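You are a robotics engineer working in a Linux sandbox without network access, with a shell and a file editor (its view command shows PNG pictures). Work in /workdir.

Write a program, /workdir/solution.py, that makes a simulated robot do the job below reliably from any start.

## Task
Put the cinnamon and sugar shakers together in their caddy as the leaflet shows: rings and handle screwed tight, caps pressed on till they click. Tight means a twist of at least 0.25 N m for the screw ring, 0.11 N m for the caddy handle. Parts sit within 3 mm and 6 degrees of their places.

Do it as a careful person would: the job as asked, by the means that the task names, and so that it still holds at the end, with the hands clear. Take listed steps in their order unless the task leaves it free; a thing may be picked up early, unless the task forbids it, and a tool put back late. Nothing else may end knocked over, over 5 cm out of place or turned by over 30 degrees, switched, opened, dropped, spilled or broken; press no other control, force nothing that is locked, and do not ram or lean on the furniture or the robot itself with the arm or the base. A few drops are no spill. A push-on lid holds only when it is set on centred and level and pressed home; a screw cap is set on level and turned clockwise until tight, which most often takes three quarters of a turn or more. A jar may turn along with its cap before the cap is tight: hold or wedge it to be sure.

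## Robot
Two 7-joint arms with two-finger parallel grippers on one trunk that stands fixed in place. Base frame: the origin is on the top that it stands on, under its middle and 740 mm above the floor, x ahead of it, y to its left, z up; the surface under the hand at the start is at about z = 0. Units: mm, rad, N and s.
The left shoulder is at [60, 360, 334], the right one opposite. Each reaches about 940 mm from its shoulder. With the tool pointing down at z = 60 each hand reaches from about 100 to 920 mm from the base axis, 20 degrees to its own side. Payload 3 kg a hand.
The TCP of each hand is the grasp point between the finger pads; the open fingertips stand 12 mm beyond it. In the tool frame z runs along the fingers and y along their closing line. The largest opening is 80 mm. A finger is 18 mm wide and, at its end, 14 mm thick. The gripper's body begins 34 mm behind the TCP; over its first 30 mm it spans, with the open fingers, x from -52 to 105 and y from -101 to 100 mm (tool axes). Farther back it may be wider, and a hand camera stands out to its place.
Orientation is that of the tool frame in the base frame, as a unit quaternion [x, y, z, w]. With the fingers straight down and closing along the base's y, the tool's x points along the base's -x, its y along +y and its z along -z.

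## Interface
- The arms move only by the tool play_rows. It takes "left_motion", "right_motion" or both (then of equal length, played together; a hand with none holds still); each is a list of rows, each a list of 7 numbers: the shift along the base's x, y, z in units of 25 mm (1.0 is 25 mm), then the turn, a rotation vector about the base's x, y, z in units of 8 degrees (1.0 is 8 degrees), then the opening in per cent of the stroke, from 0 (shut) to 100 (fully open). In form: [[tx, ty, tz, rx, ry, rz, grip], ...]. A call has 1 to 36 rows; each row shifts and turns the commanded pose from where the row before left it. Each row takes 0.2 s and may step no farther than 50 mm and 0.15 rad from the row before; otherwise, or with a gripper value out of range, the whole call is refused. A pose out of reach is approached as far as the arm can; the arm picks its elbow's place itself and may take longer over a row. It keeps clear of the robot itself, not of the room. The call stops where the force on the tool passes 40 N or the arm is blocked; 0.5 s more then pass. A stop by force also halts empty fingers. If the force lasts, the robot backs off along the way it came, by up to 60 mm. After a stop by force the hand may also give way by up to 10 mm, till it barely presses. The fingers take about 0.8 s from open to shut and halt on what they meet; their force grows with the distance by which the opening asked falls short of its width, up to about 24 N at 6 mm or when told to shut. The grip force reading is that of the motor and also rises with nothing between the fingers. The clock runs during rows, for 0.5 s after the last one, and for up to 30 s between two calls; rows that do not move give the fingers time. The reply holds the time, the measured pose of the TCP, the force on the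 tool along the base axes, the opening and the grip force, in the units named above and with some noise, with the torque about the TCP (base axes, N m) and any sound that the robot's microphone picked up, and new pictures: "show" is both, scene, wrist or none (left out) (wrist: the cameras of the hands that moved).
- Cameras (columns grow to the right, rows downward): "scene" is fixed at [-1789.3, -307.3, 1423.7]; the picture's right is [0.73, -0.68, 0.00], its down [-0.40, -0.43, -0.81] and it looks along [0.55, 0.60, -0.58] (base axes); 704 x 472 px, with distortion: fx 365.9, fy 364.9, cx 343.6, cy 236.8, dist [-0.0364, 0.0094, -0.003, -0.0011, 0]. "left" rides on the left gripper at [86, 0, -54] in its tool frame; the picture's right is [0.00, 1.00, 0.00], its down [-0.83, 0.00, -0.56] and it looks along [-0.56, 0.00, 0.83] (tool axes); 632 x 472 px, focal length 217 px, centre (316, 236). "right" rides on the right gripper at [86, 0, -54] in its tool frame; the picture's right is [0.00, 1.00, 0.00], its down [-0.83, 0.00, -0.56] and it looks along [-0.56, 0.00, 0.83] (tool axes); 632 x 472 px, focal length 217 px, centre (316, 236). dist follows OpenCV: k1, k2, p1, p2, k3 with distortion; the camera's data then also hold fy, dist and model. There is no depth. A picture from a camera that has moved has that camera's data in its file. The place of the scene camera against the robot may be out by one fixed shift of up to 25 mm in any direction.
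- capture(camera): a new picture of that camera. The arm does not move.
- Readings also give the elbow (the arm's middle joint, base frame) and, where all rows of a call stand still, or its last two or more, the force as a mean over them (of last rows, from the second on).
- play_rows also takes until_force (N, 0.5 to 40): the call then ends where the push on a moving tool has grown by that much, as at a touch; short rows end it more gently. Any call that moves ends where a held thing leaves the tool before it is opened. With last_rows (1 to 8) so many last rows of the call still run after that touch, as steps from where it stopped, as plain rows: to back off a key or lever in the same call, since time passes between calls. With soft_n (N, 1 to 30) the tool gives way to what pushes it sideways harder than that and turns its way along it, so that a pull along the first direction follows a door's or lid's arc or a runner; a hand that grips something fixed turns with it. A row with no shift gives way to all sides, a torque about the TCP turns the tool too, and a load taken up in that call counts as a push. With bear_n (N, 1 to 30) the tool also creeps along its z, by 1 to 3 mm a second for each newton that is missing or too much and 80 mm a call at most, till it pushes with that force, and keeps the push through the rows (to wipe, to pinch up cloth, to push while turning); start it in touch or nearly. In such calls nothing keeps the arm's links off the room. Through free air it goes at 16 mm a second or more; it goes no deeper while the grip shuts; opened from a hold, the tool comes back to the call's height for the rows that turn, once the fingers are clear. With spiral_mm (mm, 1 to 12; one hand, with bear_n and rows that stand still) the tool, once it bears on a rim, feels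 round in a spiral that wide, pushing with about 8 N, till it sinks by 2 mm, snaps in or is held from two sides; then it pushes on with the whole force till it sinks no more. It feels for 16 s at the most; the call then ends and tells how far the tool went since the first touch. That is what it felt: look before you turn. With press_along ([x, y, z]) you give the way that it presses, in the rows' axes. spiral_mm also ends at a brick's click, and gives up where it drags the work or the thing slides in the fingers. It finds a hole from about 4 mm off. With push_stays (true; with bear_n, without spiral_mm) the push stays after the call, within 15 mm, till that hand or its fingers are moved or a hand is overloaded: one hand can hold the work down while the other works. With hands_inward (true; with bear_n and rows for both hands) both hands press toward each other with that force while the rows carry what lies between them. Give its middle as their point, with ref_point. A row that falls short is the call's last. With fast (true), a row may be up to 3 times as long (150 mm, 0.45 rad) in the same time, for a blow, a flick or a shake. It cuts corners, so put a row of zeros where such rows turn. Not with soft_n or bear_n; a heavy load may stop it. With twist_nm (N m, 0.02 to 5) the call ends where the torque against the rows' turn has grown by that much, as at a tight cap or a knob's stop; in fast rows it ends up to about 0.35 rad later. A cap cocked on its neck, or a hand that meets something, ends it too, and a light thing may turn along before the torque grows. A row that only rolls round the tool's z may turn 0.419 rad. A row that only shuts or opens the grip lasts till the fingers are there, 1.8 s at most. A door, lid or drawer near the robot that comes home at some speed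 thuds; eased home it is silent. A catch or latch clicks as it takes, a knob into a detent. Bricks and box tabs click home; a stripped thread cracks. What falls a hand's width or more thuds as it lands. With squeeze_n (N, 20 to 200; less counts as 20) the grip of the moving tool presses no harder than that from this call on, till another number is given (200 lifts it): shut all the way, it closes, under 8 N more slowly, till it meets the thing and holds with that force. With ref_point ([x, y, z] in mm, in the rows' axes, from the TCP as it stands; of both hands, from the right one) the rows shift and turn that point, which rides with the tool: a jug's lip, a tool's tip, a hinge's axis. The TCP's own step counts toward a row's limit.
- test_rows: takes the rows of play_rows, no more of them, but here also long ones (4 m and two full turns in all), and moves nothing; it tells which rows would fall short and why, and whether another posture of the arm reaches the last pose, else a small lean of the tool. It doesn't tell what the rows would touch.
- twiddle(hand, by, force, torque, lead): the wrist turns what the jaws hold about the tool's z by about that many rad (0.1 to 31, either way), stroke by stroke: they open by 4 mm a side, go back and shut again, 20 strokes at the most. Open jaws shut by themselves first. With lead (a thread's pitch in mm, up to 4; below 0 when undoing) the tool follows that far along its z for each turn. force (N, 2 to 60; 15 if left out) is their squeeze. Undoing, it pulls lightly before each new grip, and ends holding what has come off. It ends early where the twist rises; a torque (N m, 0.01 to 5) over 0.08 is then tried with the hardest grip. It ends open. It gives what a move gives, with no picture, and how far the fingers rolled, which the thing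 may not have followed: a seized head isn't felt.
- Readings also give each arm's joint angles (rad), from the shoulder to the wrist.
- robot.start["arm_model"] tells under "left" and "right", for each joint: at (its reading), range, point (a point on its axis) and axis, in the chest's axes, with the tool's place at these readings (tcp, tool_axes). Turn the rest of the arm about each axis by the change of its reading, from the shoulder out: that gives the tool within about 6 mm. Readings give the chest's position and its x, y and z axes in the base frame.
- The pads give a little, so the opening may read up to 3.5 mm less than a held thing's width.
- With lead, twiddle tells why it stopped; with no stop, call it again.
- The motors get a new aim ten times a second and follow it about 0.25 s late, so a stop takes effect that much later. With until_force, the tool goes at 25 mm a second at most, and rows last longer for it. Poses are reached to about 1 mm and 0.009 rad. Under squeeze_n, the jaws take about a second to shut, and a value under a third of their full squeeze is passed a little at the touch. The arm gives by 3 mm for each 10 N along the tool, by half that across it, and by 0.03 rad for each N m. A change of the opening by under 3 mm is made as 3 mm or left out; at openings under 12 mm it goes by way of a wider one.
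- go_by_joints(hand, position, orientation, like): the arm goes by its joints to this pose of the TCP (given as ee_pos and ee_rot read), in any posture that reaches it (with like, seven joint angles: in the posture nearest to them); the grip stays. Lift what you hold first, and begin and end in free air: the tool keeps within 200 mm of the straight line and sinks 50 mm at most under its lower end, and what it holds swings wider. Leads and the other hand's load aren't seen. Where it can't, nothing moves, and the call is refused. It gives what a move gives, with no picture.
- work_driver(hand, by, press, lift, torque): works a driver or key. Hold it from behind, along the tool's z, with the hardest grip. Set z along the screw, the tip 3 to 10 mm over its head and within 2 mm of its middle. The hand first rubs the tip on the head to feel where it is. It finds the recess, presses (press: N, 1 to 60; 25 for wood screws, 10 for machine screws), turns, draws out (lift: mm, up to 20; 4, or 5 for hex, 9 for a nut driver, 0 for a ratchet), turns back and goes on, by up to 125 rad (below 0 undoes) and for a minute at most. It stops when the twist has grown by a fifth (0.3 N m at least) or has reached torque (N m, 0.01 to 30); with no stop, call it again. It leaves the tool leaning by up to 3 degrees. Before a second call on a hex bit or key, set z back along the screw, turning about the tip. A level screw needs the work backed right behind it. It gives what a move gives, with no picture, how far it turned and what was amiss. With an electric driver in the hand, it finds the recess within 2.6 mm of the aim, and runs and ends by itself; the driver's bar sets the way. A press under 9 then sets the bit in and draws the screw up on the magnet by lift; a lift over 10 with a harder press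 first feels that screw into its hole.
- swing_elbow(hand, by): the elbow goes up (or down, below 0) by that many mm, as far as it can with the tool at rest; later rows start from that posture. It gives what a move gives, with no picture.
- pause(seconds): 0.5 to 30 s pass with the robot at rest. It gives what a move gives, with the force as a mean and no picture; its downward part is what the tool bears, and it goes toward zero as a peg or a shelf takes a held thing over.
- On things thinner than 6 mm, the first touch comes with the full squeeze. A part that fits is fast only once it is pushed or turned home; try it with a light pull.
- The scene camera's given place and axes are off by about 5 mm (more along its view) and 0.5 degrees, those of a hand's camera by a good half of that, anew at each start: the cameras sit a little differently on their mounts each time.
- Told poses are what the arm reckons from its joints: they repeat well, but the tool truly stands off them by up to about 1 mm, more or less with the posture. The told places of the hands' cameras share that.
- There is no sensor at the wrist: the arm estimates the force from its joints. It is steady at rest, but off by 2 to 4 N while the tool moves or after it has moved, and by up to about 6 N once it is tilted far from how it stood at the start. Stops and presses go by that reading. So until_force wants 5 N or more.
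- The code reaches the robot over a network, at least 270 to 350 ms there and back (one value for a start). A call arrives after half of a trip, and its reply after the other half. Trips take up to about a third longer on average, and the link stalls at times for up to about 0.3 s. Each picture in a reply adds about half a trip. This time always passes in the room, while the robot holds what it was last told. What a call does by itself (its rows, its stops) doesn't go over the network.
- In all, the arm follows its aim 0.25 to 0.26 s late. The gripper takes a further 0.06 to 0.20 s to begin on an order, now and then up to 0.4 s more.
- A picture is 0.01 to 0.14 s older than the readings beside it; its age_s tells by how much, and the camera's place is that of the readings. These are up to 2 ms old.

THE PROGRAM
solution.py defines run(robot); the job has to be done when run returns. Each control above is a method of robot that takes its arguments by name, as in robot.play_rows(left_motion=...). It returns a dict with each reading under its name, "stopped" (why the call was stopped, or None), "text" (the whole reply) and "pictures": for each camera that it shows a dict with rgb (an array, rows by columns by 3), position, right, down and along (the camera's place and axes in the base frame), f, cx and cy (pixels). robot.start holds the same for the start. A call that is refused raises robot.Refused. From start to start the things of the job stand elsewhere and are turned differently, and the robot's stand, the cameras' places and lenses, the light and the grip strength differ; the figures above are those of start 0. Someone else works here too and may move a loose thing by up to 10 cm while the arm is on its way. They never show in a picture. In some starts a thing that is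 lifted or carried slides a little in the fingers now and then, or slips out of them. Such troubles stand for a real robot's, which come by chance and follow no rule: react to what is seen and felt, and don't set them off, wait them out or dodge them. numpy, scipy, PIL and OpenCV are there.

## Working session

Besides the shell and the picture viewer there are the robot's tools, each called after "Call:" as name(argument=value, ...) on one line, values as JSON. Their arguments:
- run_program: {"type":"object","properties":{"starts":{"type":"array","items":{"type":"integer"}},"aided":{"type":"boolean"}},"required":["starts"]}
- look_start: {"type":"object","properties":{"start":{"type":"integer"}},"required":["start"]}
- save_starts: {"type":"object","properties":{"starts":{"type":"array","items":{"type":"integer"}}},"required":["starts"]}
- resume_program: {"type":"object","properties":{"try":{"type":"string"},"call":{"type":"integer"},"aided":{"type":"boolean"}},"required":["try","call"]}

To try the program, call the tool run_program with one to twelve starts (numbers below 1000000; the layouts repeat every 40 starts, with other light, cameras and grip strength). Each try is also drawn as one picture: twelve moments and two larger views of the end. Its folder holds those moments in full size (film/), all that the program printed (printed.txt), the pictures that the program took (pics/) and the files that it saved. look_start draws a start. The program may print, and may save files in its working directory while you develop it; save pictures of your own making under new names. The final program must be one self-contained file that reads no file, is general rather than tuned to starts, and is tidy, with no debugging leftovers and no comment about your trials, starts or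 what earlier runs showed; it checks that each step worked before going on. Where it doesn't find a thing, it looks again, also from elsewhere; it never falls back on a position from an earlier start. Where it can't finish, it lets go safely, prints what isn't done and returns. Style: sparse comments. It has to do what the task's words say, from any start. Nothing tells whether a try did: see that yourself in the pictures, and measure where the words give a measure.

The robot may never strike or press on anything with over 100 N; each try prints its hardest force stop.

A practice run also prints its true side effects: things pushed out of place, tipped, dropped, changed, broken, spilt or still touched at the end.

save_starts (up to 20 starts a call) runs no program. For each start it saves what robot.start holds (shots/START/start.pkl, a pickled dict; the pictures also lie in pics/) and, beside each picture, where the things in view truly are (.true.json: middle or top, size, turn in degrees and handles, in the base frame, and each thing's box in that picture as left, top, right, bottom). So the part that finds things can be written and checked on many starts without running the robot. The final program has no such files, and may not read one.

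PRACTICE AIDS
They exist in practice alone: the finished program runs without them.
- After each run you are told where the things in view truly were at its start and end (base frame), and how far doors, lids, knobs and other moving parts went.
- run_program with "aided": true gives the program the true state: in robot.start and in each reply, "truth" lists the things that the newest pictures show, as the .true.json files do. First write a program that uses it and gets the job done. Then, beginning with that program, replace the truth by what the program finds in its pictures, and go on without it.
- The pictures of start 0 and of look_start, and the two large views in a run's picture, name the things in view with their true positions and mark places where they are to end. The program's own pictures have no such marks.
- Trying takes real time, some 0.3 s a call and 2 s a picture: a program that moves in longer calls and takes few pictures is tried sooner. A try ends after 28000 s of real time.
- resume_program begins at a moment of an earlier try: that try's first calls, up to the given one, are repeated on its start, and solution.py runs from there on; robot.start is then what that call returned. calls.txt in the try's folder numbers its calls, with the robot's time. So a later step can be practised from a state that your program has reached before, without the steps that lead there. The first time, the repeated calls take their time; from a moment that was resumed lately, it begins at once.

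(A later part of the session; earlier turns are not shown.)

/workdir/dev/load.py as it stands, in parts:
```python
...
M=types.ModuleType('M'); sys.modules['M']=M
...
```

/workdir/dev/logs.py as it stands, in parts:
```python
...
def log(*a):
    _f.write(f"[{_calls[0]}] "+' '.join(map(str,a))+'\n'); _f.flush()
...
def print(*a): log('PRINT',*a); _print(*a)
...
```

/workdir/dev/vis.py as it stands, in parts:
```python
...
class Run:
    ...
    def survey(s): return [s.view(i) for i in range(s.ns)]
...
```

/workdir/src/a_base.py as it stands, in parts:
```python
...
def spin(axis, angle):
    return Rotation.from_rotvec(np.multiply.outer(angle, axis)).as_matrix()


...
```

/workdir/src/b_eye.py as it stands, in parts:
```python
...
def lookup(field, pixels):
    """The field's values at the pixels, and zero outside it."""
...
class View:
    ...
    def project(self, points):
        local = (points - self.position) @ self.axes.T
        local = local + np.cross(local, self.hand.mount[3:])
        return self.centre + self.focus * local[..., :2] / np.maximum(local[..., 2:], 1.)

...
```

```bash
cd /workdir && cat src/f_job.py
```

```text
# ---------------------------------------------------------------- the job

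class Job(Looker):
    @staticmethod
    def seat(part, under):
        """The part as it is to stand on the other."""
        foot = np.r_[under.pos[:2], part.kind.seat]
        if part.kind is JAR:
            foot += (1 if part.name.startswith("sugar") else -1) * WELL_OFFSET * heading(under.yaw)
        return Thing(part.name, part.kind, foot, on=under)

    def goals(self, part, place, avoid):
        """Lists of ways to set the part down, the best first: in its place, stood up on the table, or as it lies."""
        direct = [[self.seat(part, place.on) if place.on else place]] if place else []
        if place and not part.pitch:
            return direct
        shapes = [part.righted(part.pos)] + [part] * bool(part.pitch)
        aside = [[replace(shape, pos=spot + shape.pos * UP) for spot in self.planner.free_spots(part, avoid)]
                 for shape in shapes]
        return direct + aside[1:] if part.kind is HANDLE else aside

    def approach(self, part, choices, failed):
        """Hover over the part in a stance from which it can be brought to one of the goals, the earlier lists first."""
        for goals, planner in product(choices, (self.planner, self.planner.thorough())):
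            for goal in goals[:6 if planner is self.planner else 2]:
                for _, take, put in islice(planner.transfers(part, goal), 16):
                    if sum(norm((take.pose - pose) * [1, 1, 1, 30, 30]) < 10 for pose in failed) > 1:
                        continue
                    way = planner.route(take, put, part, goal)
                    if (way and self.take_stance(take, backed(take.pose, 70.), jaw_widths(part)[1])
                            and take.hand.can_follow(take.pose, *way[:-1:len(way) // 10 + 1], way[-1], put.pose)):
                        return take, put, goal, way
        return None

    def bring(self, part, place=None, avoid=(), depth=0):
        """Take the part and set it in its place or, without one, aside. A fallen part is stood up first."""
        detours, failed = depth, []
        for _ in range(20):
            self.find_lost()
            choices, upright = self.goals(part, place, avoid), not part.pitch
            try:
                plan = self.approach(part, choices, failed)
                if not plan:
                    detours += 1
                    if detours > 5 or not choices[0] or not self.make_way(part, choices[0][0], depth + 1):
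                        break
                elif self.grasp(part, plan[0]) and self.deliver(part, *plan[1:]) and (upright or part.on):
                    return
            except Trouble as trouble:
                print(f"Trying again with the {part.name}: {trouble}")
                failed += [hand.load.taken if hand.load else hand.pose for hand in self.hands]
                self.recover()
        raise Trouble(f"the {part.name} could not be brought to its place")

    def make_way(self, part, goal, depth):
        """Do something about a part that cannot be brought to the goal from where it is; False if nothing helps."""
        if self.clear_for(part, goal, depth):
            return True
        if goal.on and part.kind is not HANDLE:
            self.bring(part, depth=depth)
            return True
        return not part.on and self.drag_out(part)

    def clear_for(self, part, goal, depth):
        """Move the loose parts aside that keep the hand from bringing this one to the goal."""
        bare = self.planner.without([t for t in self.planner.loose() if t is not part])
        options = []
        for cost, take, put in bare.transfers(part, goal):
            poses = np.array([take.pose, put.pose, backed(take.pose, 40.)])
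            points = placed(hand_points(jaw_widths(part)[1]), poses).reshape(-1, 3)
            in_way = self.planner.in_way(points, part)
            if in_way:
                options.append((cost + 6 * len(in_way), in_way, points))
        _, in_way, points = min(options, key=first_item, default=(0, [], None))
        for thing in in_way:
            self.bring(thing, avoid=np.vstack([points, goal.pos + goal.outline()]), depth=depth)
        return bool(in_way)

    def drag_out(self, part):
        """Slide a part out of a corner where no hand can take it properly."""
        for stance, end, opening in self.planner.thorough().drags(part):
            hand, expected = stance.hand, part.pos
            if self.take_stance(stance, backed(stance.pose, 70.), opening):
                if self.spot(hand, part) and norm(part.pos - expected) < 6:
                    self.reach_in(hand, moved(stance.pose, part.pos - expected))
                    hand.jaws(0)
                    hand.move(moved(end, part.pos - expected), step=5)
                    part.pos = (expected + hand.pose[:3] - stance.pose[:3]) * [1, 1, 0]
                    self.let_go(hand, opening)
                    self.spot(hand, part)
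                return True
        return False

    @staticmethod
    def reach_in(hand, pose):
        """Go the last stretch along the fingers, gently."""
        hand.travel(backed(pose, 45.))
        if (hand.move(pose, step=5, until_force=8) and hand.move(pose, step=2, until_force=8)
                and norm(hand.tcp - pose[:3]) > 2):
            raise Trouble("the fingers met something on their way")

    @staticmethod
    def close_on(hand, name, width):
        if abs(hand.jaws(0) + 1 - width) > 3.5:
            raise Trouble(f"the jaws missed the {name} and stand {hand.opening:.0f} mm apart")

    @staticmethod
    def let_go(hand, opening):
        hand.jaws(opening)
        hand.move(backed(hand.pose, 70.), step=18)

    def grasp(self, part, take):
        """Look once more, then close the jaws on the part; False if it has gone elsewhere."""
        hand, expected = take.hand, copy(part)
        if not self.spot(hand, part) or part.pitch != expected.pitch:
            return False
        width, opening = jaw_widths(part)
        shift = np.subtract(*[self.planner.grip_point(thing, take.pose[4]) for thing in (part, expected)])
        turned = wrap(part.yaw - expected.yaw) if part.kind.block or part.lying else 0.
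        pose = moved(take.pose, shift, turned)
        if (norm(shift) > 12 or abs(turned) > .15 or not self.planner.thorough().is_clear(
                take, [backed(pose, 70.), pose], opening, skip=self.planner.tower(part) + [part])):
            return False
        self.reach_in(hand, pose)
        self.close_on(hand, part.name, width)
        hand.settle(1)
        hand.load = Load.of(part, hand.pose)
        part.on = None
        return True

    @staticmethod
    def unload(hand, goal):
        """Note that the part has left the hand: into a seat, if it was over one, or else onto the table."""
        load, part, hand.load = hand.load, hand.load.part, None
        landed = load.landed(hand.pose)
        part.pos, part.yaw, part.pitch = landed.pos, landed.yaw, landed.pitch
        for place in (load.origin, goal):
            if place.on and norm((part.pos - place.pos)[:2]) < 15:
                part.pos, part.pitch, part.on = place.pos.copy(), 0., place.on

    def check_load(self, hand, goal):
        """Keep track of the part in hand, and make sure that it is still there."""
        part = hand.load.part
        part.pos = hand.tcp + hand.tool @ hand.load.foot
        if hand.opening < .8 * jaw_widths(hand.load.origin)[0] - 2:
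            self.unload(hand, goal)
            self.lost.append(part)
            raise Trouble("it slipped out of the fingers")

    def carry(self, hand, goal, *poses, step=24):
        stopped = hand.move(*poses, step=step, turn=.1)
        self.check_load(hand, goal)
        if stopped or norm(hand.tcp - poses[-1][:3]) > 15:
            raise Trouble(stopped or "the way is out of reach")

    def deliver(self, part, put, goal, way):
        """Carry the part along the way and set it down; True if it is then seen to stand there."""
        hand, under = put.hand, goal.on
        self.carry(hand, goal, np.r_[hand.pose[:2], way[0][2:]], step=10)
        self.carry(hand, goal, *way[1:])
        for _ in range(3):
            if under:
                part.pitch = 0.
                if not self.inspect(hand, under) or norm(self.seat(part, under).pos - goal.pos) > 15:
                    break
                goal = self.seat(part, under)
            if self.lower(hand, goal, put.pose):
                self.release(hand, goal)
                return self.spot(hand, part) and (not under or norm(part.pos - self.seat(part, under).pos) < 6)
            self.carry(hand, goal, np.r_[hand.pose[:2], max(way[-1][2], hand.pose[2] + 20), hand.pose[3:]], step=12)
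            self.carry(hand, goal, np.r_[way[-1][:2], hand.pose[2:]], step=12)
        self.lost.append(under)
        raise Trouble(f"it finds no seat on the {under.name}")

    @staticmethod
    def touch_down(hand, pose, enough):
        """Sink toward the pose till the load touches; twice, should it stop above that height."""
        for _ in range(2):
            if hand.tcp[2] > enough:
                hand.move(pose, step=1.6, until_force=6, free=False)
                log("touch", hand.tcp - pose[:3])

    def lower(self, hand, goal, stance_pose):
        """Lower the load until it touches; True if it is then in its seat."""
        kind, pose = goal.kind, hand.load.pose(goal.pos, *stance_pose[3:])
        entry = kind.entry if goal.on else 6
        above = np.r_[pose[:2], max(hand.pose[2], pose[2] + entry + 7), pose[3:]]
        self.carry(hand, goal, above, step=14)
        hand.settle(1)
        hand.move(above, moved(pose, (entry + 6) * UP), step=4, until_force=8, free=False)
        self.check_load(hand, goal)
        caught = pose[2] + min(entry / 2, 4.5)
        pose[2] = min(pose[2], Load.of(hand.load.origin, hand.load.taken).pose(goal.pos, *pose[3:])[2])
        if goal.on and kind is HANDLE:
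            return self.slip_over_stud(hand, goal, pose, caught + 1)
        self.touch_down(hand, moved(pose, -6 * UP), caught)
        self.check_load(hand, goal)
        if goal.on and hand.tcp[2] > caught:
            hand.still(3, bear_n=8, spiral_mm=4, press_along=[0, 0, -1])
            hand.settle(1)
            log("felt", hand.tcp - pose[:3])
            self.check_load(hand, goal)
        return not goal.on or pose[2] - 3 < hand.tcp[2] < caught

    def slip_over_stud(self, hand, goal, pose, caught):
        """Tap the handle's foot on the stud, at places round about, till it is over it but short of the thread."""
        self.touch_down(hand, moved(pose, 3 * UP), caught)
        top = hand.tcp[2]
        for shift in np.vstack([circle(1.1 * lap, 0, 6 * lap) for lap in (1, 2, 3, 4)]):
            self.check_load(hand, goal)
            if hand.tcp[2] < max(caught, top - 3.5):
                return True
            over = np.r_[pose[:2] + shift[:2], top + 3, pose[3:]]
            hand.move(np.r_[hand.pose[:2], over[2:]], over, step=5, free=False)
            self.touch_down(hand, moved(over, -8.5 * UP), top + 1)
        return False

    def release(self, hand, goal):
        part, opening = hand.load.part, jaw_widths(hand.load.origin)[1]
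        self.unload(hand, goal)
        self.let_go(hand, opening)
        if part.kind.rests and not part.on and not part.pitch:
            self.unsure.add(part)

    def put_back(self, hand):
        """Return the part in hand to where it was taken from."""
        load, origin = hand.load, hand.load.origin
        start, end = moved(hand.pose, 30 * UP), moved(load.pose(origin.pos, *load.taken[3:]), (origin.lift + 10) * UP)
        way = self.planner.thorough().carry(Stance(hand, hand.pose, hand.q), start, end, end, load)
        self.carry(hand, origin, *(way or [start, raised(hand, start, 300)[0], raised(hand, end, 300)[0], end]))
        self.lower(hand, origin, load.taken)
        self.release(hand, origin)
        self.spot(hand, load.part)

    def recover(self):
        """Set down whatever is held and draw the hands back, the one that lies flat last."""
        for hand in sorted(self.hands, key=lambda hand: hand.pose[4]):
            try:
                if hand.load:
                    return self.put_back(hand)
            except Trouble:
                if hand.load:
                    hand.move(moved(hand.pose, -hand.pose[2] * UP), step=4, until_force=6)
                    self.lost.append(hand.load.part)
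                    return self.release(hand, hand.load.origin)
            if hand.pose[2] < 200:
                hand.jaws(max(hand.grip, hand.opening + 16))
                hand.move(moved(hand.pose, 70 * UP) if hand.pose[4] > 1.1 else backed(hand.pose, 70.), step=18)

    def persist(self, step, *things):
        for tries_left in (2, 1, 0):
            try:
                self.find_lost()
                return step(*things)
            except Trouble as trouble:
                if not tries_left:
                    raise
                print(f"Trying again: {trouble}")
                self.recover()

    def place_caddy(self):
        """Both hands need room round the shakers later; move the caddy while it is empty."""
        caddy = self.things["caddy"]
        for _ in range(3):
            if self.planner.station_cost(caddy) + max(0, -caddy.pos[1] - 220) / 10 < 11:
                return
            stations = self.planner.stations(caddy)
            if not stations:
                return
            station, in_way = stations[0]
            outline = station.pos + 1.3 * station.outline()
            for thing in in_way:
                self.bring(thing, avoid=outline)
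            self.bring(caddy, station)

    def hover(self, stances, part, opening):
        """Take the first of the stances that can be reached, short of the part, and look at it."""
        for stance in stances[:4]:
            if self.take_stance(stance, backed(stance.pose, 70.), opening):
                expected = part.pos
                if not self.spot(stance.hand, part) or norm(part.pos - expected) > 12:
                    raise Trouble(f"the {part.name} is not where it was")
                return stance.hand, moved(stance.pose, part.pos - expected)
        raise Trouble(f"no hand can get at the {part.name}")

    def run_down(self, ring):
        """Spin the ring down its thread with one hand, till the shaker turns along."""
        run = self.planner.sweep(ring, self.planner.tower(ring)) or []
        hand, start = self.hover(run[:1], ring, 68.)
        window, turned = run[0].pose[3] - run[-1].pose[3], 0.
        self.reach_in(hand, start)
        while turned < rad(640):
            top = moved(start, -min(4.5, RING_PITCH * turned / (2 * np.pi)) * UP)
            hand.travel(top, turn=.145)
            self.close_on(hand, ring.name, RING.width)
            hand.move(moved(top, -1.5 * UP), moved(top, -(1.5 + RING_PITCH * window / (2 * np.pi)) * UP, -window),
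                      twist_nm=.5, free=False)
            turned += max(top[3] - hand.pose[3], rad(30))
            log("stroke", np.degrees(top[3] - hand.pose[3]).round(), hand.read("ft_torque"))
            hand.jaws(68)
        self.let_go(hand, 68)
        ring.pos[2] = RING_HOME
        if not self.spot(hand, ring):
            raise Trouble("the ring does not sit on its shaker")

    def duets(self, jar, tower):
        """Ways to hold the shaker and turn its ring: as things stand, with loose parts moved aside, and close to things."""
        yield from islice(self.planner.duets(jar, tower), 4)
        close = self.planner.thorough()
        for _, hold, run in islice(close.without(close.loose()).duets(jar, tower), 1):
            points = placed(hand_points(72.), np.array([s.pose for s in (hold, *run)])).reshape(-1, 3)
            for thing in self.planner.in_way(points):
                self.bring(thing, avoid=points)
        yield from islice(close.duets(jar, tower), 10)

    def tighten(self, ring):
        """Hold the shaker with one hand and turn its ring tight with the other."""
        tower = self.planner.tower(ring)
        jar = next(t for t in tower if t.kind is JAR)
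        for _, hold, run in self.duets(jar, tower):
            holder, turner = hold.hand, run[0].hand
            if not self.take_stance(hold, moved(hold.pose, 70 * UP), 76.):
                continue
            if holder.move(hold.pose, step=5, until_force=9):
                holder.move(hold.pose, step=3, until_force=9)
            if (norm(holder.tcp - hold.pose[:3]) < 3
                    and self.take_stance(run[0], backed(run[0].pose, 70.), 70., tower, hold)):
                break
            holder.travel(moved(holder.pose, 70 * UP), step=18)
        else:
            raise Trouble("no room for both hands at the shaker")
        if turner.move(run[0].pose, step=5, until_force=9):
            turner.move(run[0].pose, step=3, until_force=9)
        self.close_on(holder, jar.name, JAR.width)
        tight = self.twist(ring, holder, turner, run)
        holder.jaws(76)
        turner.travel(backed(turner.pose, 70.), step=18)
        self.withdraw(turner, hold)
        self.park(turner)
        holder.travel(moved(holder.pose, 70 * UP), step=18)
        if not tight:
            raise Trouble("the ring does not come tight")

    def twist(self, ring, holder, turner, run):
        """Turn stroke by stroke; True once both arms have borne the twist of a tight ring."""
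        def strain():
            return np.array([-holder.read("ft_torque")[2], turner.read("ft_torque")[2]])

        proof = 0
        for _ in range(50):
            turner.travel(run[0].pose)
            self.close_on(turner, ring.name, RING.width)
            slack, twists = strain(), [-1, -1, -1]
            stopped = turner.move(run[-1].pose, turn=.02, twist_nm=.4, free=False)
            log("turn", np.degrees(run[0].pose[3] - turner.pose[3]).round(1), strain() - slack, bool(stopped))
            while stopped and turner.pose[3] > run[-1].pose[3] and max(twists[:-2]) - .03 < twists[-1] < .5:
                turner.move(moved(turner.pose, yaw=-rad(1.2)), free=False)
                twists.append((strain() - slack).mean())
                log("more", strain() - slack)
            borne = strain()
            turner.jaws(68)
            borne -= strain()
            log("released", borne)
            proof += int(borne.min() > .25 and borne.mean() > .3) + int(borne.min() > .32 and borne.mean() > .38)
            if proof > 1:
                return True
        return False

    def upright_stances(self, point, opening, skip):
        stances = [stance for hand in self.hands for stance in self.planner.stances(hand, point, [0], opening, skip)]
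        return sorted(stances, key=lambda s: s.cost + abs(s.q[6] + .8) + 3 * (s.hand.pose[2] > 300))

    def press(self, cap):
        """Push the cap home with the closed fingertips."""
        hand, pose = self.hover(self.upright_stances(cap.pos + 28 * UP, 0., self.planner.tower(cap)), cap, 60.)
        hand.jaws(0)
        hand.travel(moved(pose, 9 * UP), step=18)
        hand.move(moved(pose, -5 * UP), step=1.6, until_force=6, free=False)
        for depth in (6, 3, 3, 2):
            stopped = hand.move(moved(hand.pose, -depth * UP), step=1.5, free=False)
            log("press", hand.tcp, hand.read("wrist_force"), [h.heard_click for h in self.hands])
            if stopped or any(h.heard_click for h in self.hands):
                break
        hand.travel(moved(pose, 70 * UP), step=18)
        hand.jaws(60)
        if not (self.spot(hand, cap) and any(h.heard_click for h in self.hands)):
            raise Trouble(f"the {cap.name} has not clicked")

    def screw_handle(self, handle):
        """Run the handle down, then turn it tight while pressing the caddy onto the table."""
        hand, pose = self.hover(self.upright_stances(handle.pos + KNOB_HEIGHT * UP, 48., [handle]), handle, 48.)
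        self.reach_in(hand, pose)
        any(hand.twiddle(by=30, force=15, torque=.14, lead=HANDLE_PITCH) for _ in range(3))
        handle.pos[2], proof = HANDLE_HOME, 0
        for _ in range(8):
            hand.travel(np.r_[handle.pos + KNOB_HEIGHT * UP, pose[3:]])
            self.close_on(hand, handle.name, KNOB_WIDTH)
            hand.move(moved(hand.pose, -5 * UP), free=False)
            slack = hand.read("ft_torque")[2]
            for _ in range(5):
                if hand.read("ft_torque")[2] - slack < .3:
                    hand.move(moved(hand.pose, yaw=-rad(4)), free=False)
                    log("more", hand.read("ft_torque")[2] - slack, hand.read("wrist_force"))
            borne = hand.read("ft_torque")[2]
            hand.jaws(48)
            log("released", borne - hand.read("ft_torque")[2])
            proof += borne - hand.read("ft_torque")[2] > .2
            if proof > 1:
                break
        self.let_go(hand, 48)
        if not self.spot(hand, handle) or proof < 2:
            raise Trouble("the handle does not come tight")

    def assemble(self):
        self.survey()
        self.persist(self.place_caddy)
        things, caddy = self.things, self.things["caddy"]
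        tops = [caddy, caddy]
        for kind, names in PARTS.items():
            for side, name in enumerate(names):
                part = things[name]
                for hand in self.hands:
                    hand.heard_click = False
                self.bring(part, self.seat(part, tops[side]))
                tops[side] = part
                if kind is RING:
                    self.persist(self.run_down, part)
                elif kind is CAP:
                    self.persist(self.press, part)
            if kind is RING:
                for ring in tops:
                    self.persist(self.tighten, ring)
        self.bring(things["handle"], self.seat(things["handle"], caddy))
        self.persist(self.screw_handle, things["handle"])


def run(robot):
    job = Job(robot)
    try:
        job.assemble()
        print("The shakers stand assembled in their caddy.")
    except Trouble as trouble:
        print(f"Not finished: {trouble}")
        with suppress(Trouble):
            job.recover()
    for hand in job.hands:
        with suppress(Trouble):
            job.park(hand)
```

```bash
cd /workdir && grep -n "def lower" -A48 dev/src_042/f_job.py; cat mk.sh res.sh; cat dev/ed.py; cat dev/logs.py; cat dev/mc.py
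```

```text
185:    def lower(self, hand, goal, stance_pose):
186-        """Lower the load until it touches; True if it is then in its seat."""
187-        kind, pose = goal.kind, hand.load.pose(goal.pos, *stance_pose[3:])
188-        entry = kind.entry if goal.on else 6
189-        above = np.r_[pose[:2], max(hand.pose[2], pose[2] + entry + 7), pose[3:]]
190-        self.carry(hand, goal, above, step=14)
191-        hand.settle(1)
192-        hand.move(above, moved(pose, (entry + 6) * UP), step=4, until_force=8, free=False)
193-        self.check_load(hand, goal)
194-        caught = pose[2] + min(entry / 2, 4.5)
195-        pose[2] = min(pose[2], Load.of(hand.load.origin, hand.load.taken).pose(goal.pos, *pose[3:])[2])
196-        self.touch_down(hand, pose, caught)
197-        self.check_load(hand, goal)
198-        if goal.on and hand.tcp[2] > caught:
199-            if kind is HANDLE:
200-                return self.tap_round(hand, goal, pose)
201-            hand.still(3, bear_n=8, spiral_mm=4, press_along=[0, 0, -1])
202-            hand.settle(1)
203-            log("felt", hand.tcp - pose[:3])
204-            self.check_load(hand, goal)
205-        return not goal.on or pose[2] - 3 < hand.tcp[2] < caught
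206-
207-    def tap_round(self, hand, goal, pose):
208-        """Tap the handle's foot on the stud at places round about, till it sinks over it."""
209-        top = hand.tcp[2]
210-        for shift in np.vstack([circle(1.1 * lap, 0, 6 * lap) for lap in (1, 2, 3, 4)]):
211-            hand.move(np.r_[hand.pose[:2], top + 3, pose[3:]], np.r_[pose[:2] + shift[:2], top + 3, pose[3:]],
212-                      step=5, free=False)
213-            self.touch_down(hand, np.r_[hand.pose[:2], top - HANDLE.entry, pose[3:]], top + 1)
214-            self.check_load(hand, goal)
215-            if abs(top - HANDLE.entry - hand.tcp[2]) < 2:
216-                return True
217-        return False
218-
219-    def release(self, hand, goal):
220-        part, opening = hand.load.part, jaw_widths(hand.load.origin)[1]
221-        self.unload(hand, goal)
222-        self.let_go(hand, opening)
223-        if part.kind.rests and not part.on and not part.pitch:
224-            self.unsure.add(part)
225-
226-    def put_back(self, hand):
227-        """Return the part in hand to where it was taken from."""
228-        load, origin = hand.load, hand.load.origin
229-        start, end = moved(hand.pose, 30 * UP), moved(load.pose(origin.pos, *load.taken[3:]), (origin.lift + 10) * UP)
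230-        way = self.planner.thorough().carry(Stance(hand, hand.pose, hand.q), start, end, end, load)
231-        self.carry(hand, origin, *(way or [start, raised(hand, start, 300)[0], raised(hand, end, 300)[0], end]))
232-        self.lower(hand, origin, load.taken)
233-        self.release(hand, origin)
#!/bin/bash
# mk.sh aid | log | final
cd /workdir
case $1 in aid) X="dev/aid.py dev/logs.py";; log) X="dev/logs.py";; *) X="";; esac
cat src/*.py $X > solution.py; [ -z "$X" ] && sed -i "/^ *log(/d" solution.py; true && python3 -m py_compile solution.py
#!/bin/bash
# res.sh RUN CALL body.py
cd /workdir; (cat src/*.py dev/logs.py; echo "RUN,CALL='$1',$2"; cat $3 dev/resume.py) > solution.py; python3 -m py_compile solution.py
def sub(path, old, new, count=1):
    path='/workdir/'+path; s=open(path).read(); assert old in s, (path, old[:70]); open(path,'w').write(s.replace(old,new,count))
def between(path, start, end, new):
    path='/workdir/'+path; s=open(path).read(); i=s.index(start); j=s.index(end,i) if end else len(s); open(path,'w').write(s[:i]+new+s[j:])
A,B,C,P,L,J='src/a_base.py','src/b_eye.py','src/c_hand.py','src/d_plan.py','src/e_look.py','src/f_job.py'


import pickle, time, traceback
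PICS=[]; _f=open('log.txt','w'); _calls=[0]; _J=[]
np.set_printoptions(precision=2,suppress=True,linewidth=200)
def log(*a):
    _f.write(f"[{_calls[0]}] "+' '.join(map(str,a))+'\n'); _f.flush()
_print=print
def print(*a): log('PRINT',*a); _print(*a)
class _Spy:
    def __init__(s,r): s.r=r; s.start=r.start; s.Refused=r.Refused
    def __getattr__(s,n):
        def f(**k):
            _calls[0]+=1
            try: r=getattr(s.r,n)(**k)
            except s.r.Refused as e: _calls[0]-=1; log('REFUSED',n,e); raise
            ex=[l for l in r['text'].splitlines() if l.startswith('heard')]
            if n=='go_by_joints' and 0: log('JOINTS',k['hand'],np.round(k['position']))
            if n=='test_rows' and 'fall short' in r['text']: log('TEST',r['text'][:300])
            if n!='test_rows' and (r.get('stopped') or ex):
                h='left' if 'left_motion' in k or k.get('hand')=='left' else 'right'
                log('  ',n,h,r.get(h+'_ee_pos'),r.get(h+'_wrist_force'),(r.get('stopped') or '')[:110],ex)
            if k.get('spiral_mm'): log('SPIRAL',[l for l in r['text'].splitlines() if not l.startswith(("left_","right_","chest","head","time"))])
            if n=='capture':
                h=k['camera']; hd=next(x for x in _J[0].hands if x.side==h)
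                fr=[f.name for f in traceback.extract_stack()]; nm=next(('survey' if n in('scan','pirouette') and 'survey' in fr else n for n in fr[::-1] if n in('scan','pirouette','overlook','spot','inspect')),'')
                pc=r['pictures'][h]
                PICS.append(dict(name=nm,call=_calls[0],hand=h,pic=dict(pc,rgb=None,jpg=cv2.imencode('.jpg',pc['rgb'],[1,97,cv2.IMWRITE_JPEG_SAMPLING_FACTOR,cv2.IMWRITE_JPEG_SAMPLING_FACTOR_444])[1]),pose=(hd.tcp,hd.tool),opening=hd.opening,q=hd.q,truth=r.get('truth'),
                    load=hd.load and (hd.load.part.name,hd.load.foot.copy(),hd.load.axis.copy()),things={t.name:(t.pos.copy(),t.yaw,t.on and t.on.name,t.pitch) for t in _J[0].things.values()}))
            return r
        return f
def _trace(cls,name):
    g=getattr(cls,name)
    def f(self,*a,**k):
        d=lambda x: x.name if isinstance(x,Thing) else f'{x.hand.side}:{x.pose[:3].round()} y{np.degrees(x.pose[3]):.0f} t{np.degrees(x.pose[4]):.0f}' if isinstance(x,Stance) else str(x) if isinstance(x,np.ndarray) and x.size==3 else ''
        log(name.upper(),*[d(x) for x in a],*[d(x) for x in k.values()]); return g(self,*a,**k)
    setattr(cls,name,f)
for _n in('drag_out','put_back','overlook','follow','bring','clear_for','slip_over_stud','grasp','deliver','run_down','tighten','press','screw_handle','take_stance','recover'): _trace(Job,_n)
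_K={'shaker caddy':CADDY,'handle holder':HOLDER,'caddy handle':HANDLE}
_seen=set()
def _compare(job,truth,force=None):
    for t in truth or []:
        k=_K.get(t['name']) or {'shaker':JAR,'sieve':SIEVE,'ring':RING,'cap':CAP}.get(t['name'].split()[-1])
        if not k: continue
        f=np.array([*t['centre'][:2],t['foot_top_z'][0]],float)
        c=[x for x in job.things.values() if x.kind is k and (k in(RING,CADDY,HOLDER,HANDLE) or x.name==t['name'])]
        if not c: continue
        x=min(c,key=lambda x:norm(x.pos-f)); e=x.pos-f; dy=np.degrees(wrap(x.yaw-rad(t['yaw']))) if k is CADDY else 0
        bad=norm(e[:2])>3.5 or abs(e[2])>2.5 or t['tilt']>3 or abs(dy)>3
        key=(x.name,tuple(f),tuple(x.pos.round()))
        if x is force or (bad and key not in _seen): _seen.add(key); log('OFF' if bad else 'true',x.name,f,'err',e.round(1),'tilt',t['tilt'],'dyaw',round(dy))
def _after(name):
    g=getattr(Looker,name)
    def f(self,*a):
        r=g(self,*a)
        if name=='survey':
            for p in PICS: _compare(self,p['truth'])
            log('mounts',[h.mount*[1,1,1,57,57,57] for h in self.hands],'leaflets',np.array(self.room.leaflets)[:,:3].round(2).tolist())
        else:
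            PICS[-1]['name']+=' '+(a[0].load.part.name if name=='inspect' else a[1].name); _compare(self,PICS[-1]['truth'],a[0].load.part if name=='inspect' else a[1])
        return r
    setattr(Looker,name,f)
for _n in('survey','spot','inspect'): _after(_n)
_init=Job.__init__
def _i(self,r): _J.append(self); _init(self,r)
Job.__init__=_i
_run=run
def run(robot):
    t=time.process_time()
    try: _run(_Spy(robot))
    except Exception: log(traceback.format_exc()); _print(traceback.format_exc()[-700:])
    finally:
        J=_J[0]; pickle.dump(dict(leaflets=J.room.leaflets,sheets=J.room.sheets,clutter=np.float32(J.room.clutter),mounts=[h.mount for h in J.hands]),open('room.pkl','wb'))
        pickle.dump(PICS,open('log.pkl','wb')); log('cpu',time.process_time()-t,'MB',__import__('resource').getrusage(0).ru_maxrss//1024)
from t16 import *
import glob
from itertools import product,islice
def states(pat='03[35]_*',what='shaker'):
    for d in sorted(glob.glob('/workdir/runs/'+pat)):
        n=os.path.basename(d)
        if not os.path.exists(d+'/room.pkl') or n=='033_start16': continue
        P=pickle.load(open(d+'/log.pkl','rb')); seen=set()
        for i,p in enumerate(P):
            if p['name'].startswith('spot') and what in p['name'] and 'caddy' not in p['name'] and p['name'] not in seen:
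                seen.add(p['name']); yield n,p['name'][5:],p['things']
def signed(c): return c if c.min()<0 else c-2*cv2.distanceTransform(np.uint8(c==0),cv2.DIST_L2,5)
def build(n,things):
    rm=pickle.load(open(f'/workdir/runs/{n}/room.pkl','rb')); room=M.Room(); room.leaflets,room.sheets,room.clutter=rm['leaflets'],rm['sheets'],signed(rm['clutter'])
    K={n:k for k,ns in M.NAMES.items() for n in ns}; K['handle']=M.HANDLE
    for k,v in things.items(): room.things[k]=M.Thing(k,K[k],v[0].copy(),v[1],v[3])
    for k,v in things.items(): room.things[k].on=room.things.get(v[2])
    st=pickle.load(open(f'/workdir/shots/{int(n.split("start")[1])%40}/start.pkl','rb')); H=[M.Hand(None,x,st) for x in('left','right')]
    return room,M.Planner(room,H)
def scatter(room,t,rng,pitch,sigma=45):
    a,b=t.pos.copy(),room.things['caddy'].pos; t.on=None
    def put(p):
        x=t.laid(p,pitch); t.pos,t.pitch=x.pos,x.pitch; return room.gap(t.pos+t.outline(),[t]).min()>1
    while True:
        p=a+(b-a)*rng.uniform(0,.8)+np.r_[rng.normal(0,sigma,2),0]; t.yaw=rng.uniform(0,6.28)
        if put(p): break
    if t.kind is M.JAR and rng.random()<.6:
        d=M.heading(t.yaw+np.pi/2)*3
        for _ in range(rng.integers(10,50)):
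            if not put(p+d): break
            p=p+d
        put(p)
def plan(P,part,choices):
    for k,goals in enumerate(choices):
      for pl in (P,P.thorough()):
        for goal in goals[:6 if pl is P else 2]:
            for _,take,put in islice(pl.transfers(part,goal),16):
                way=pl.route(take,put,part,goal)
                if way and P.thorough().ascent(take,M.backed(take.pose,70.)) is not None: return k,pl is not P,take,put,goal
if __name__=='__main__':
    from collections import Counter
    rng=np.random.default_rng(int(sys.argv[1])); C=Counter(); J=M.Job.__new__(M.Job); bad=[]
    for n,name,things in states():
        for _ in range(2):
            room,P=build(n,things); t=room.things[name]; scatter(room,t,rng,np.pi/2); J.planner=P
            t0=time.time(); r=plan(P,t,J.goals(t,None,())); C[r and r[:2]]+=1
            if not r or r[0]: print(n,name[:5],t.middle.round(),round(np.degrees(t.yaw)),r and r[:2],round(time.time()-t0),flush=True); bad.append((n,name,things,t.pos,t.yaw,bool(r)))
    print(C); pickle.dump(bad,open(f'bad{sys.argv[1]}.pkl','wb'))
```

```bash
cd /workdir && cat dev/t34.py; cat dev/t29.py; cat dev/load.py; ls runs | tail -22
```

```text
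from vis import *
from mc import build
n='045_start182'
P_=pickle.load(open(f'/workdir/runs/{n}/log.pkl','rb'))
room,P=build(n,[p for p in P_ if p['call']<=288][-1]['things'])
L=P.hands[0]; pose=np.array([[504,331,60,np.radians(63),np.radians(83)]]); q,ok=L.arm.solve(pose); b=L.arm.balls(q)[0]; print(q,(b[:,0]+M.Arm.RADII).round())
G=np.array([300,-800,0.])+2*np.moveaxis(np.indices((280,900,1))[...,0],0,-1); ims=[]
for name in ('045_start170','045_start182','045_start174','045_start177'):
    R=Run(name); rm=pickle.load(open(f'/workdir/runs/{name}/room.pkl','rb'))
    for h,m in zip(R.hands.values(),rm['mounts']): h.mount=m
    acc=0;W=1e-9
    for v in R.survey():
        px=v.project(G); w=M.lookup(v.clear,px)*(300/M.norm(G-v.position,axis=-1))**3
        acc=acc+M.lookup(np.float32(v.rgb),px)*w[...,None]; W=W+w
    im=np.ascontiguousarray(np.uint8(acc/W[...,None])[::-1,::-1,::-1])
    for x in range(500,860,50): cv2.putText(im,f'-{x}',(0,int((860-x)/2)+4),0,.4,(0,255,0),1)
    ims.append(cv2.resize(im,None,fx=.8,fy=1))
show(ims,2)
from vis import *
import resource
KINDS=[M.CADDY,M.HOLDER]+2*[M.JAR,M.SIEVE,M.RING,M.CAP]
mb=lambda: resource.getrusage(0).ru_maxrss//1024
for n in sys.argv[1:]:
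    R=Run(n); R.P=R.P[:R.ns]; print('loaded',mb()); V=R.survey(); T=true_things(R.truth); H=list(R.hands.values()); t0=time.process_time()
    def err(F): return np.array([min(M.norm((t.pos-f.pos)[:2]) for t in T if t.kind is f.kind) for f in F]).round(1)
    F=M.identify(V[:10],KINDS); print(n,'pass1',err(F),round(time.process_time()-t0,1),mb())
    b=M.bare_table(V[:10],M.with_handle(F))
    print('  leaf',[((f+96.5*M.heading(y))[:2].round(),round(np.degrees(y))-90) for f,y in M.find_leaflets(b)],mb())
    M.calibrate(V,H,M.with_handle(F)); F=M.identify(V,KINDS); M.calibrate(V,H,M.with_handle(F)); print('  pass2',err(F),round(time.process_time()-t0,1),mb())
    b=M.bare_table(V,M.with_handle(F)); print(mb(),round(time.process_time()-t0,1))
import sys,types,pickle,time,numpy as np,os
sys.path.insert(0,'/workdir/dev'); from layouts import *
M=types.ModuleType('M'); sys.modules['M']=M
for f in sorted(os.listdir('/workdir/src')):
    if f.endswith('.py'): exec(compile(open(f'/workdir/src/{f}').read(),f'/workdir/src/{f}','exec'),M.__dict__)
def world(s):
    st=pickle.load(open(f'/workdir/shots/{s}/start.pkl','rb')); H=[M.Hand(None,x,st) for x in('left','right')]
    room=M.Room(); fill(M,room,layout(s)); return H,room,M.Planner(room,H)
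np.set_printoptions(precision=2,suppress=True,linewidth=160)
M.log=lambda *a: None
042_start132
042_start133
042_start134
042_start135
042_start136
042_start137
042_start138
042_start139
042_start140
042_start141
043_start130
044_start0
045_start166
045_start170
045_start172
045_start174
045_start175
045_start176
045_start177
045_start181
045_start182
045_start183
```

```bash
cd /workdir/dev && cat vis.py && python3 t34.py; ls -t *.png | head -3
```

```text
from load import *
import cv2,glob
from types import SimpleNamespace as NS
KIND={'shaker caddy':M.CADDY,'handle holder':M.HOLDER,'caddy handle':M.HANDLE}
def kind_of(n): return KIND.get(n) or ({'shaker':M.JAR,'sieve':M.SIEVE,'ring':M.RING,'cap':M.CAP}.get(n.split()[-1]))
def true_things(truth):
    out=[]
    for t in truth:
        k=kind_of(t['name'])
        if k: out.append(M.Thing(t['name'],k,np.array([*t['centre'][:2],t['foot_top_z'][0]],float),np.radians(t['yaw']))); out[-1].tilt=t['tilt']
    return out
class Run:
    def __init__(s,name):
        s.name=name; s.P=pickle.load(open(f'/workdir/runs/{name}/log.pkl','rb')); s.hands={h:NS(side=h,mount=np.zeros(6)) for h in('left','right')}
        for p in s.P:
            if p['pic'].get('jpg') is not None: p['pic']['rgb']=cv2.imdecode(p['pic']['jpg'],1)
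        s.ns=next((i for i,p in enumerate(s.P) if not(p['name'][:1].isdigit() or p['name'][:3] in('cal','sur'))),len(s.P))
        T={}
        for p in s.P[:s.ns]:
            for t in p['truth'] or []: T.setdefault((t['name'],tuple(t['centre'])),t)
        s.truth=list(T.values())
    def view(s,i):
        p=s.P[i]; h=s.hands[p['hand']]; h.tcp,h.tool=p['pose'][:2]; h.opening=p['opening']
        v=M.View(p['pic'],h); v.rgb=p['pic']['rgb']; v.tcp,v.tool=h.tcp,h.tool; return v
    def survey(s): return [s.view(i) for i in range(s.ns)]
def draw(v,things,others=None,crop=(0,632,0,472),sc=1):
    x0,x1,y0,y1=crop
    im=np.ascontiguousarray(v.rgb[:,:,::-1]).copy(); im[v.clear==0,0]=200
    im=cv2.resize(im[y0:y1,x0:x1],None,fx=sc,fy=sc,interpolation=cv2.INTER_CUBIC)
    for t in things:
        p,n=v.trace(t,things if others is None else others)
        if len(p):
          for u in v.project(t.pos+p@t.frame.T): cv2.circle(im,tuple(np.int32((u-[x0,y0]+.5)*sc)),0 if sc<2 else 1,(0,255,0),-1)
    return im
def show(ims,cols):
    ims=list(ims)
    while len(ims)%cols: ims.append(ims[0]*0)
    cv2.imwrite('/workdir/pics/b.png',np.vstack([np.hstack(ims[i:i+cols]) for i in range(0,len(ims),cols)]))
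def true_cal(R,views=None):
    V=views or R.survey(); T=true_things(R.truth); H=list(R.hands.values())
    def place(x): H[0].mount=x[:6]; H[1].mount=x[6:]
    return M.adjust(V,T,T,place,np.zeros(12),np.tile([3,3,4,.006,.006,.006],2),(6,4,3,2,1.5,1.5))
RUNS=['023_start0','023_start1','025_start2','027_start3','027_start17','027_start5','027_start6']
[[-0.33  0.85  0.03  1.85  0.79  1.74  0.33]] [135. 193. 260. 328. 409. 457. 512. 568. 576. 675. 625. 653. 622.]ls: cannot access '*.png': No such file or directory
```

View /workdir/pics/b.png

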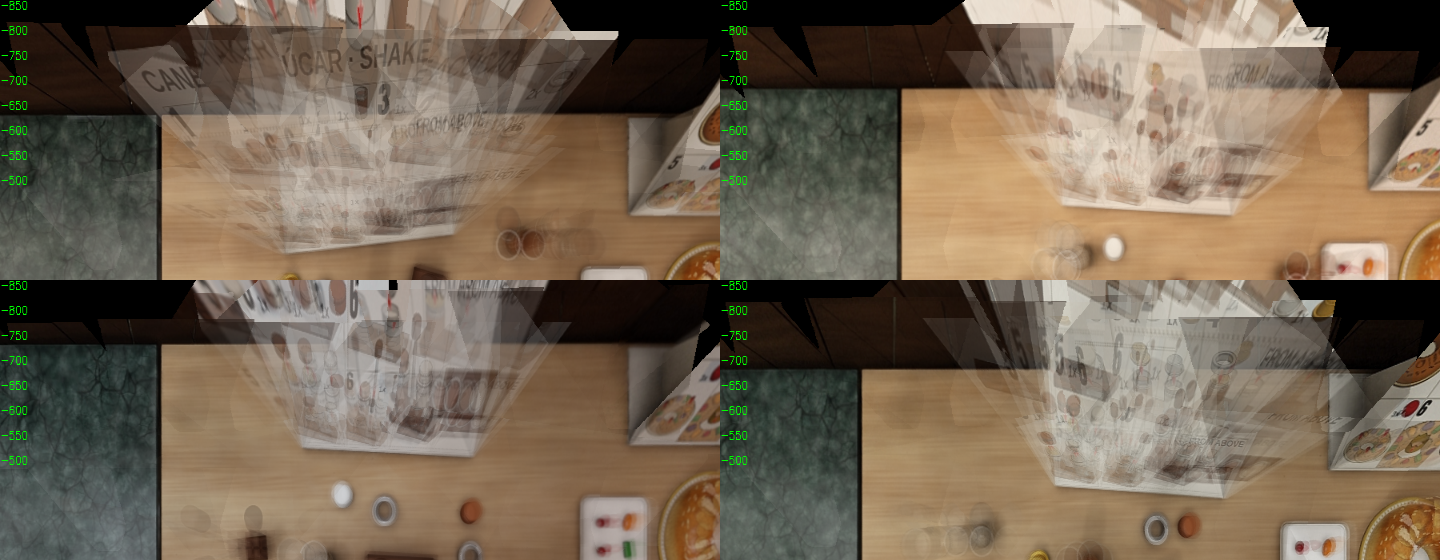

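```bash
cd /workdir && ls runs | wc -l; ls runs/*/log.pkl | wc -l; ls runs/*/room.pkl | sed 's/runs.//;s/.room.pkl//' | tr '\n' ' '; cat dev/layouts.py; cat shots/22/pics/000_scene.true.json | head -c 2500
```

```text
81
69
030_start0 031_start0 032_start0 033_start0 033_start1 033_start16 033_start3 034_start1 035_start120 035_start121 035_start122 035_start124 035_start125 035_start127 035_start128 035_start129 036_start129 037_start128 038_start128 039_start1 040_start3 041_start3 042_start130 042_start131 042_start132 042_start133 042_start136 042_start137 042_start138 042_start139 042_start140 043_start130 044_start0 045_start166 045_start170 045_start172 045_start174 045_start175 045_start176 045_start177 045_start181 045_start182 045_start183 import json,pickle,glob,numpy as np,os
def layout(s):
    T={}
    for c in('scene','left','right'):
        for t in json.load(open(f'/workdir/shots/{s}/pics/000_{c}.true.json'))['things']: T[t['name'],tuple(t['centre'])]=t
    f=f'/workdir/dev/lay{s}.json'
    if os.path.exists(f):
        for t in json.load(open(f)): T[t['name'],tuple(t['centre'])]=t
    return list(T.values())
def fill(M,room,truth):
    K={'shaker caddy':M.CADDY,'handle holder':M.HOLDER,'caddy handle':M.HANDLE}
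    n=0
    for t in truth:
        nm=t['name']; c=np.array(t['centre'],float); c[2]=t['foot_top_z'][0]; yaw=np.radians(t['yaw'])
        k=K.get(nm) or {'shaker':M.JAR,'sieve':M.SIEVE,'ring':M.RING,'cap':M.CAP}.get(nm.split()[-1])
        if nm=='screw ring': n+=1; nm=f'ring {n}'
        if k: room.things[nm]=M.Thing(nm,k,c,yaw)
        elif nm=='leaflet': room.add_leaflet(c*[1,1,0]-96.5*M.heading(yaw+np.pi/2),yaw+np.pi/2)
        elif nm=='fruit dish': room.fixed.append((c[0],c[1],yaw,80,105,0,36,0))
    T=room.things
    if 'caddy handle' in T and 'handle holder' not in T: T['handle holder']=M.Thing('handle holder',M.HOLDER,T['caddy handle'].pos*[1,1,0])
    if 'caddy handle' not in T and 'handle holder' in T: T['caddy handle']=M.Thing('caddy handle',M.HANDLE,T['handle holder'].pos+[0,0,5])
    for a,b in(('caddy handle','handle'),('handle holder','holder'),('shaker caddy','caddy')):
        if a in T: T[b]=T.pop(a); T[b].name=b
{"time_s": 0.0, "things": [{"name": "shaker caddy", "centre": [153.0, -39.0, 19.0], "size": [164.0, 76.0, 38.0], "yaw": 52.0, "tilt": 0, "foot_top_z": [0.0, 38.0], "box": [310, 261, 386, 326]}, {"name": "cinnamon shaker", "centre": [305.0, -422.0, 41.0], "size": [50.0, 50.0, 82.0], "yaw": -65.0, "tilt": 0, "foot_top_z": [0.0, 82.0], "box": [480, 202, 511, 234]}, {"name": "gold sieve", "centre": [152.0, 120.0, 12.0], "size": [48.0, 48.0, 23.0], "yaw": 92.0, "tilt": 0, "foot_top_z": [0.0, 23.0], "box": [271, 289, 291, 308]}, {"name": "sugar shaker", "centre": [343.0, 94.0, 41.0], "size": [50.0, 50.0, 82.0], "yaw": 53.0, "tilt": 0, "foot_top_z": [0.0, 82.0], "box": [276, 203, 300, 235]}, {"name": "silver sieve", "centre": [164.0, -212.0, 12.0], "size": [48.0, 48.0, 23.0], "yaw": 175.0, "tilt": 0, "foot_top_z": [0.0, 23.0], "box": [410, 273, 429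, 293]}, {"name": "screw ring", "centre": [210.0, -347.0, 7.0], "size": [56.0, 56.0, 15.0], "yaw": -62.0, "tilt": 0, "foot_top_z": [0.0, 15.0], "box": [458, 249, 483, 272]}, {"name": "brown cap", "centre": [278.0, -144.0, 8.0], "size": [44.0, 44.0, 16.0], "yaw": -73.0, "tilt": 0, "foot_top_z": [0.0, 16.0], "box": [376, 233, 394, 251]}, {"name": "screw ring", "centre": [233.0, 128.0, 7.0], "size": [56.0, 56.0, 15.0], "yaw": -63.0, "tilt": 0, "foot_top_z": [0.0, 15.0], "box": [265, 255, 289, 279]}, {"name": "white cap", "centre": [361.0, 12.0, 8.0], "size": [44.0, 44.0, 16.0], "yaw": -69.0, "tilt": 0, "foot_top_z": [0.0, 16.0], "box": [314, 208, 331, 226]}, {"name": "caddy handle", "centre": [261.0, 224.0, 77.0], "size": [28.0, 28.0, 143.0], "yaw": 94.0, "tilt": 0, "foot_top_z": [5.0, 148.0], "box": [215, 231, 240, 260]}, {"name": "leaflet", "centre": [532.0, -74.0, 133.0], "size": [420.0, 193.0, 265.0], "yaw": -93.0, "tilt": 0, "foot_top_z": [0.0, 265.0], "box": [254, 70, 444, 193]}, {"name": "candied cherry", "centre": [323.0, -546.0, 14.0], "size": [22.0, 22.0, 19.0], "yaw": 20.0, "tilt": 0, "foot_top_z": [4.0, 23.0], "box": [532, 209, 541, 218]}, {"name": "candied orange", "centre": [324.0, -613.0, 12.0], "size": [37.0, 20.0, 15.0], "yaw": -15.0, "tilt": 0, "foot_top_z": [4.0, 19.0], "box": [555, 206, 565, 219]}, {"name": "candied cherry", "centre": [267.0, -549.0, 14.0], "size": [22.0, 22.0, 19.0], "yaw": -1.0, "tilt": 0, "foot_top_z": [4.0, 23.0], "box": [538, 229, 548, 237]}, {"name": "fruit dish", "centre": [267.0, -580.0, 6.0], "size": [160.0, 210.0, 12.0], "yaw": -90.0, "tilt": 0, "foot_top_z": [0.0, 12.0], "box
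```

```bash
cd /workdir/dev && cat > t35.py <<'EOF'
from vis import *
def find_wall(views):
    grid=np.mgrid[520:900:2., -600:620:12., 0:1].T[0]   # (ny,nx,3)
    out=[]
    for yaw in np.radians(np.arange(-6,6.1,1)):
        pts=grid@M.spin(M.UP,yaw).T; steps=0
        for v in views:
            px=v.project(pts); b=np.where(M.lookup(v.clear,px),np.log(M.lookup(v.rgb,px).mean(2)+14.),np.nan)
            steps=steps+np.nansum(np.clip(b[:,:-4]-b[:,4:],-1,1),0)
        out.append((steps.max(),round(np.degrees(yaw)),grid[0,2+steps.argmax(),0],np.sort(np.where(abs(np.arange(len(steps))-steps.argmax())>6,steps,0))[-1]))
    return max(out)
for n in sorted(os.listdir('/workdir/runs')):
    if not os.path.exists(f'/workdir/runs/{n}/room.pkl'): continue
    R=Run(n)
    if R.ns<10: continue
    print(n,np.round(find_wall(R.survey()[:10])),flush=True)
EOF
python3 t35.py
```

```text
033_start0 [123.   0. 734.   8.]
033_start1 [ 85.   0. 732.  30.]
033_start16 [105.   0. 732.  18.]
033_start3 [125.   0. 734.  16.]
035_start120 [116.   0. 730.  12.]
035_start121 [114.   0. 734.  28.]
035_start122 [121.   0. 730.  11.]
035_start124 [134.   0. 732.  17.]
035_start125 [ 80.   0. 730.  15.]
035_start127 [117.   0. 738.  22.]
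035_start128 [ 91.  -1. 730.  20.]
035_start129 [107.   0. 730.  14.]
042_start130 [139.   0. 632.  11.]
042_start131 [ 97.   0. 732.  17.]
042_start132 [123.   0. 680.  19.]
042_start133 [ 99.   1. 730.  12.]
042_start136 [112.   0. 732.  21.]
042_start137 [ 72.   0. 680.  17.]
042_start138 [112.   0. 730.  14.]
042_start139 [117.   0. 730.  16.]
042_start140 [101.   1. 728.  19.]
045_start166 [ 74.   0. 730.  42.]
045_start170 [139.   0. 632.  10.]
045_start172 [117.   0. 682.  22.]
045_start174 [ 80.   0. 732.  46.]
045_start175 [ 88.  -1. 730.  19.]
045_start176 [105.   0. 732.  25.]
045_start177 [ 87.  -1. 682.  16.]
045_start181 [117.   0. 678.  25.]
045_start182 [118.   0. 680.  19.]
045_start183 [121.   0. 730.  17.]
```

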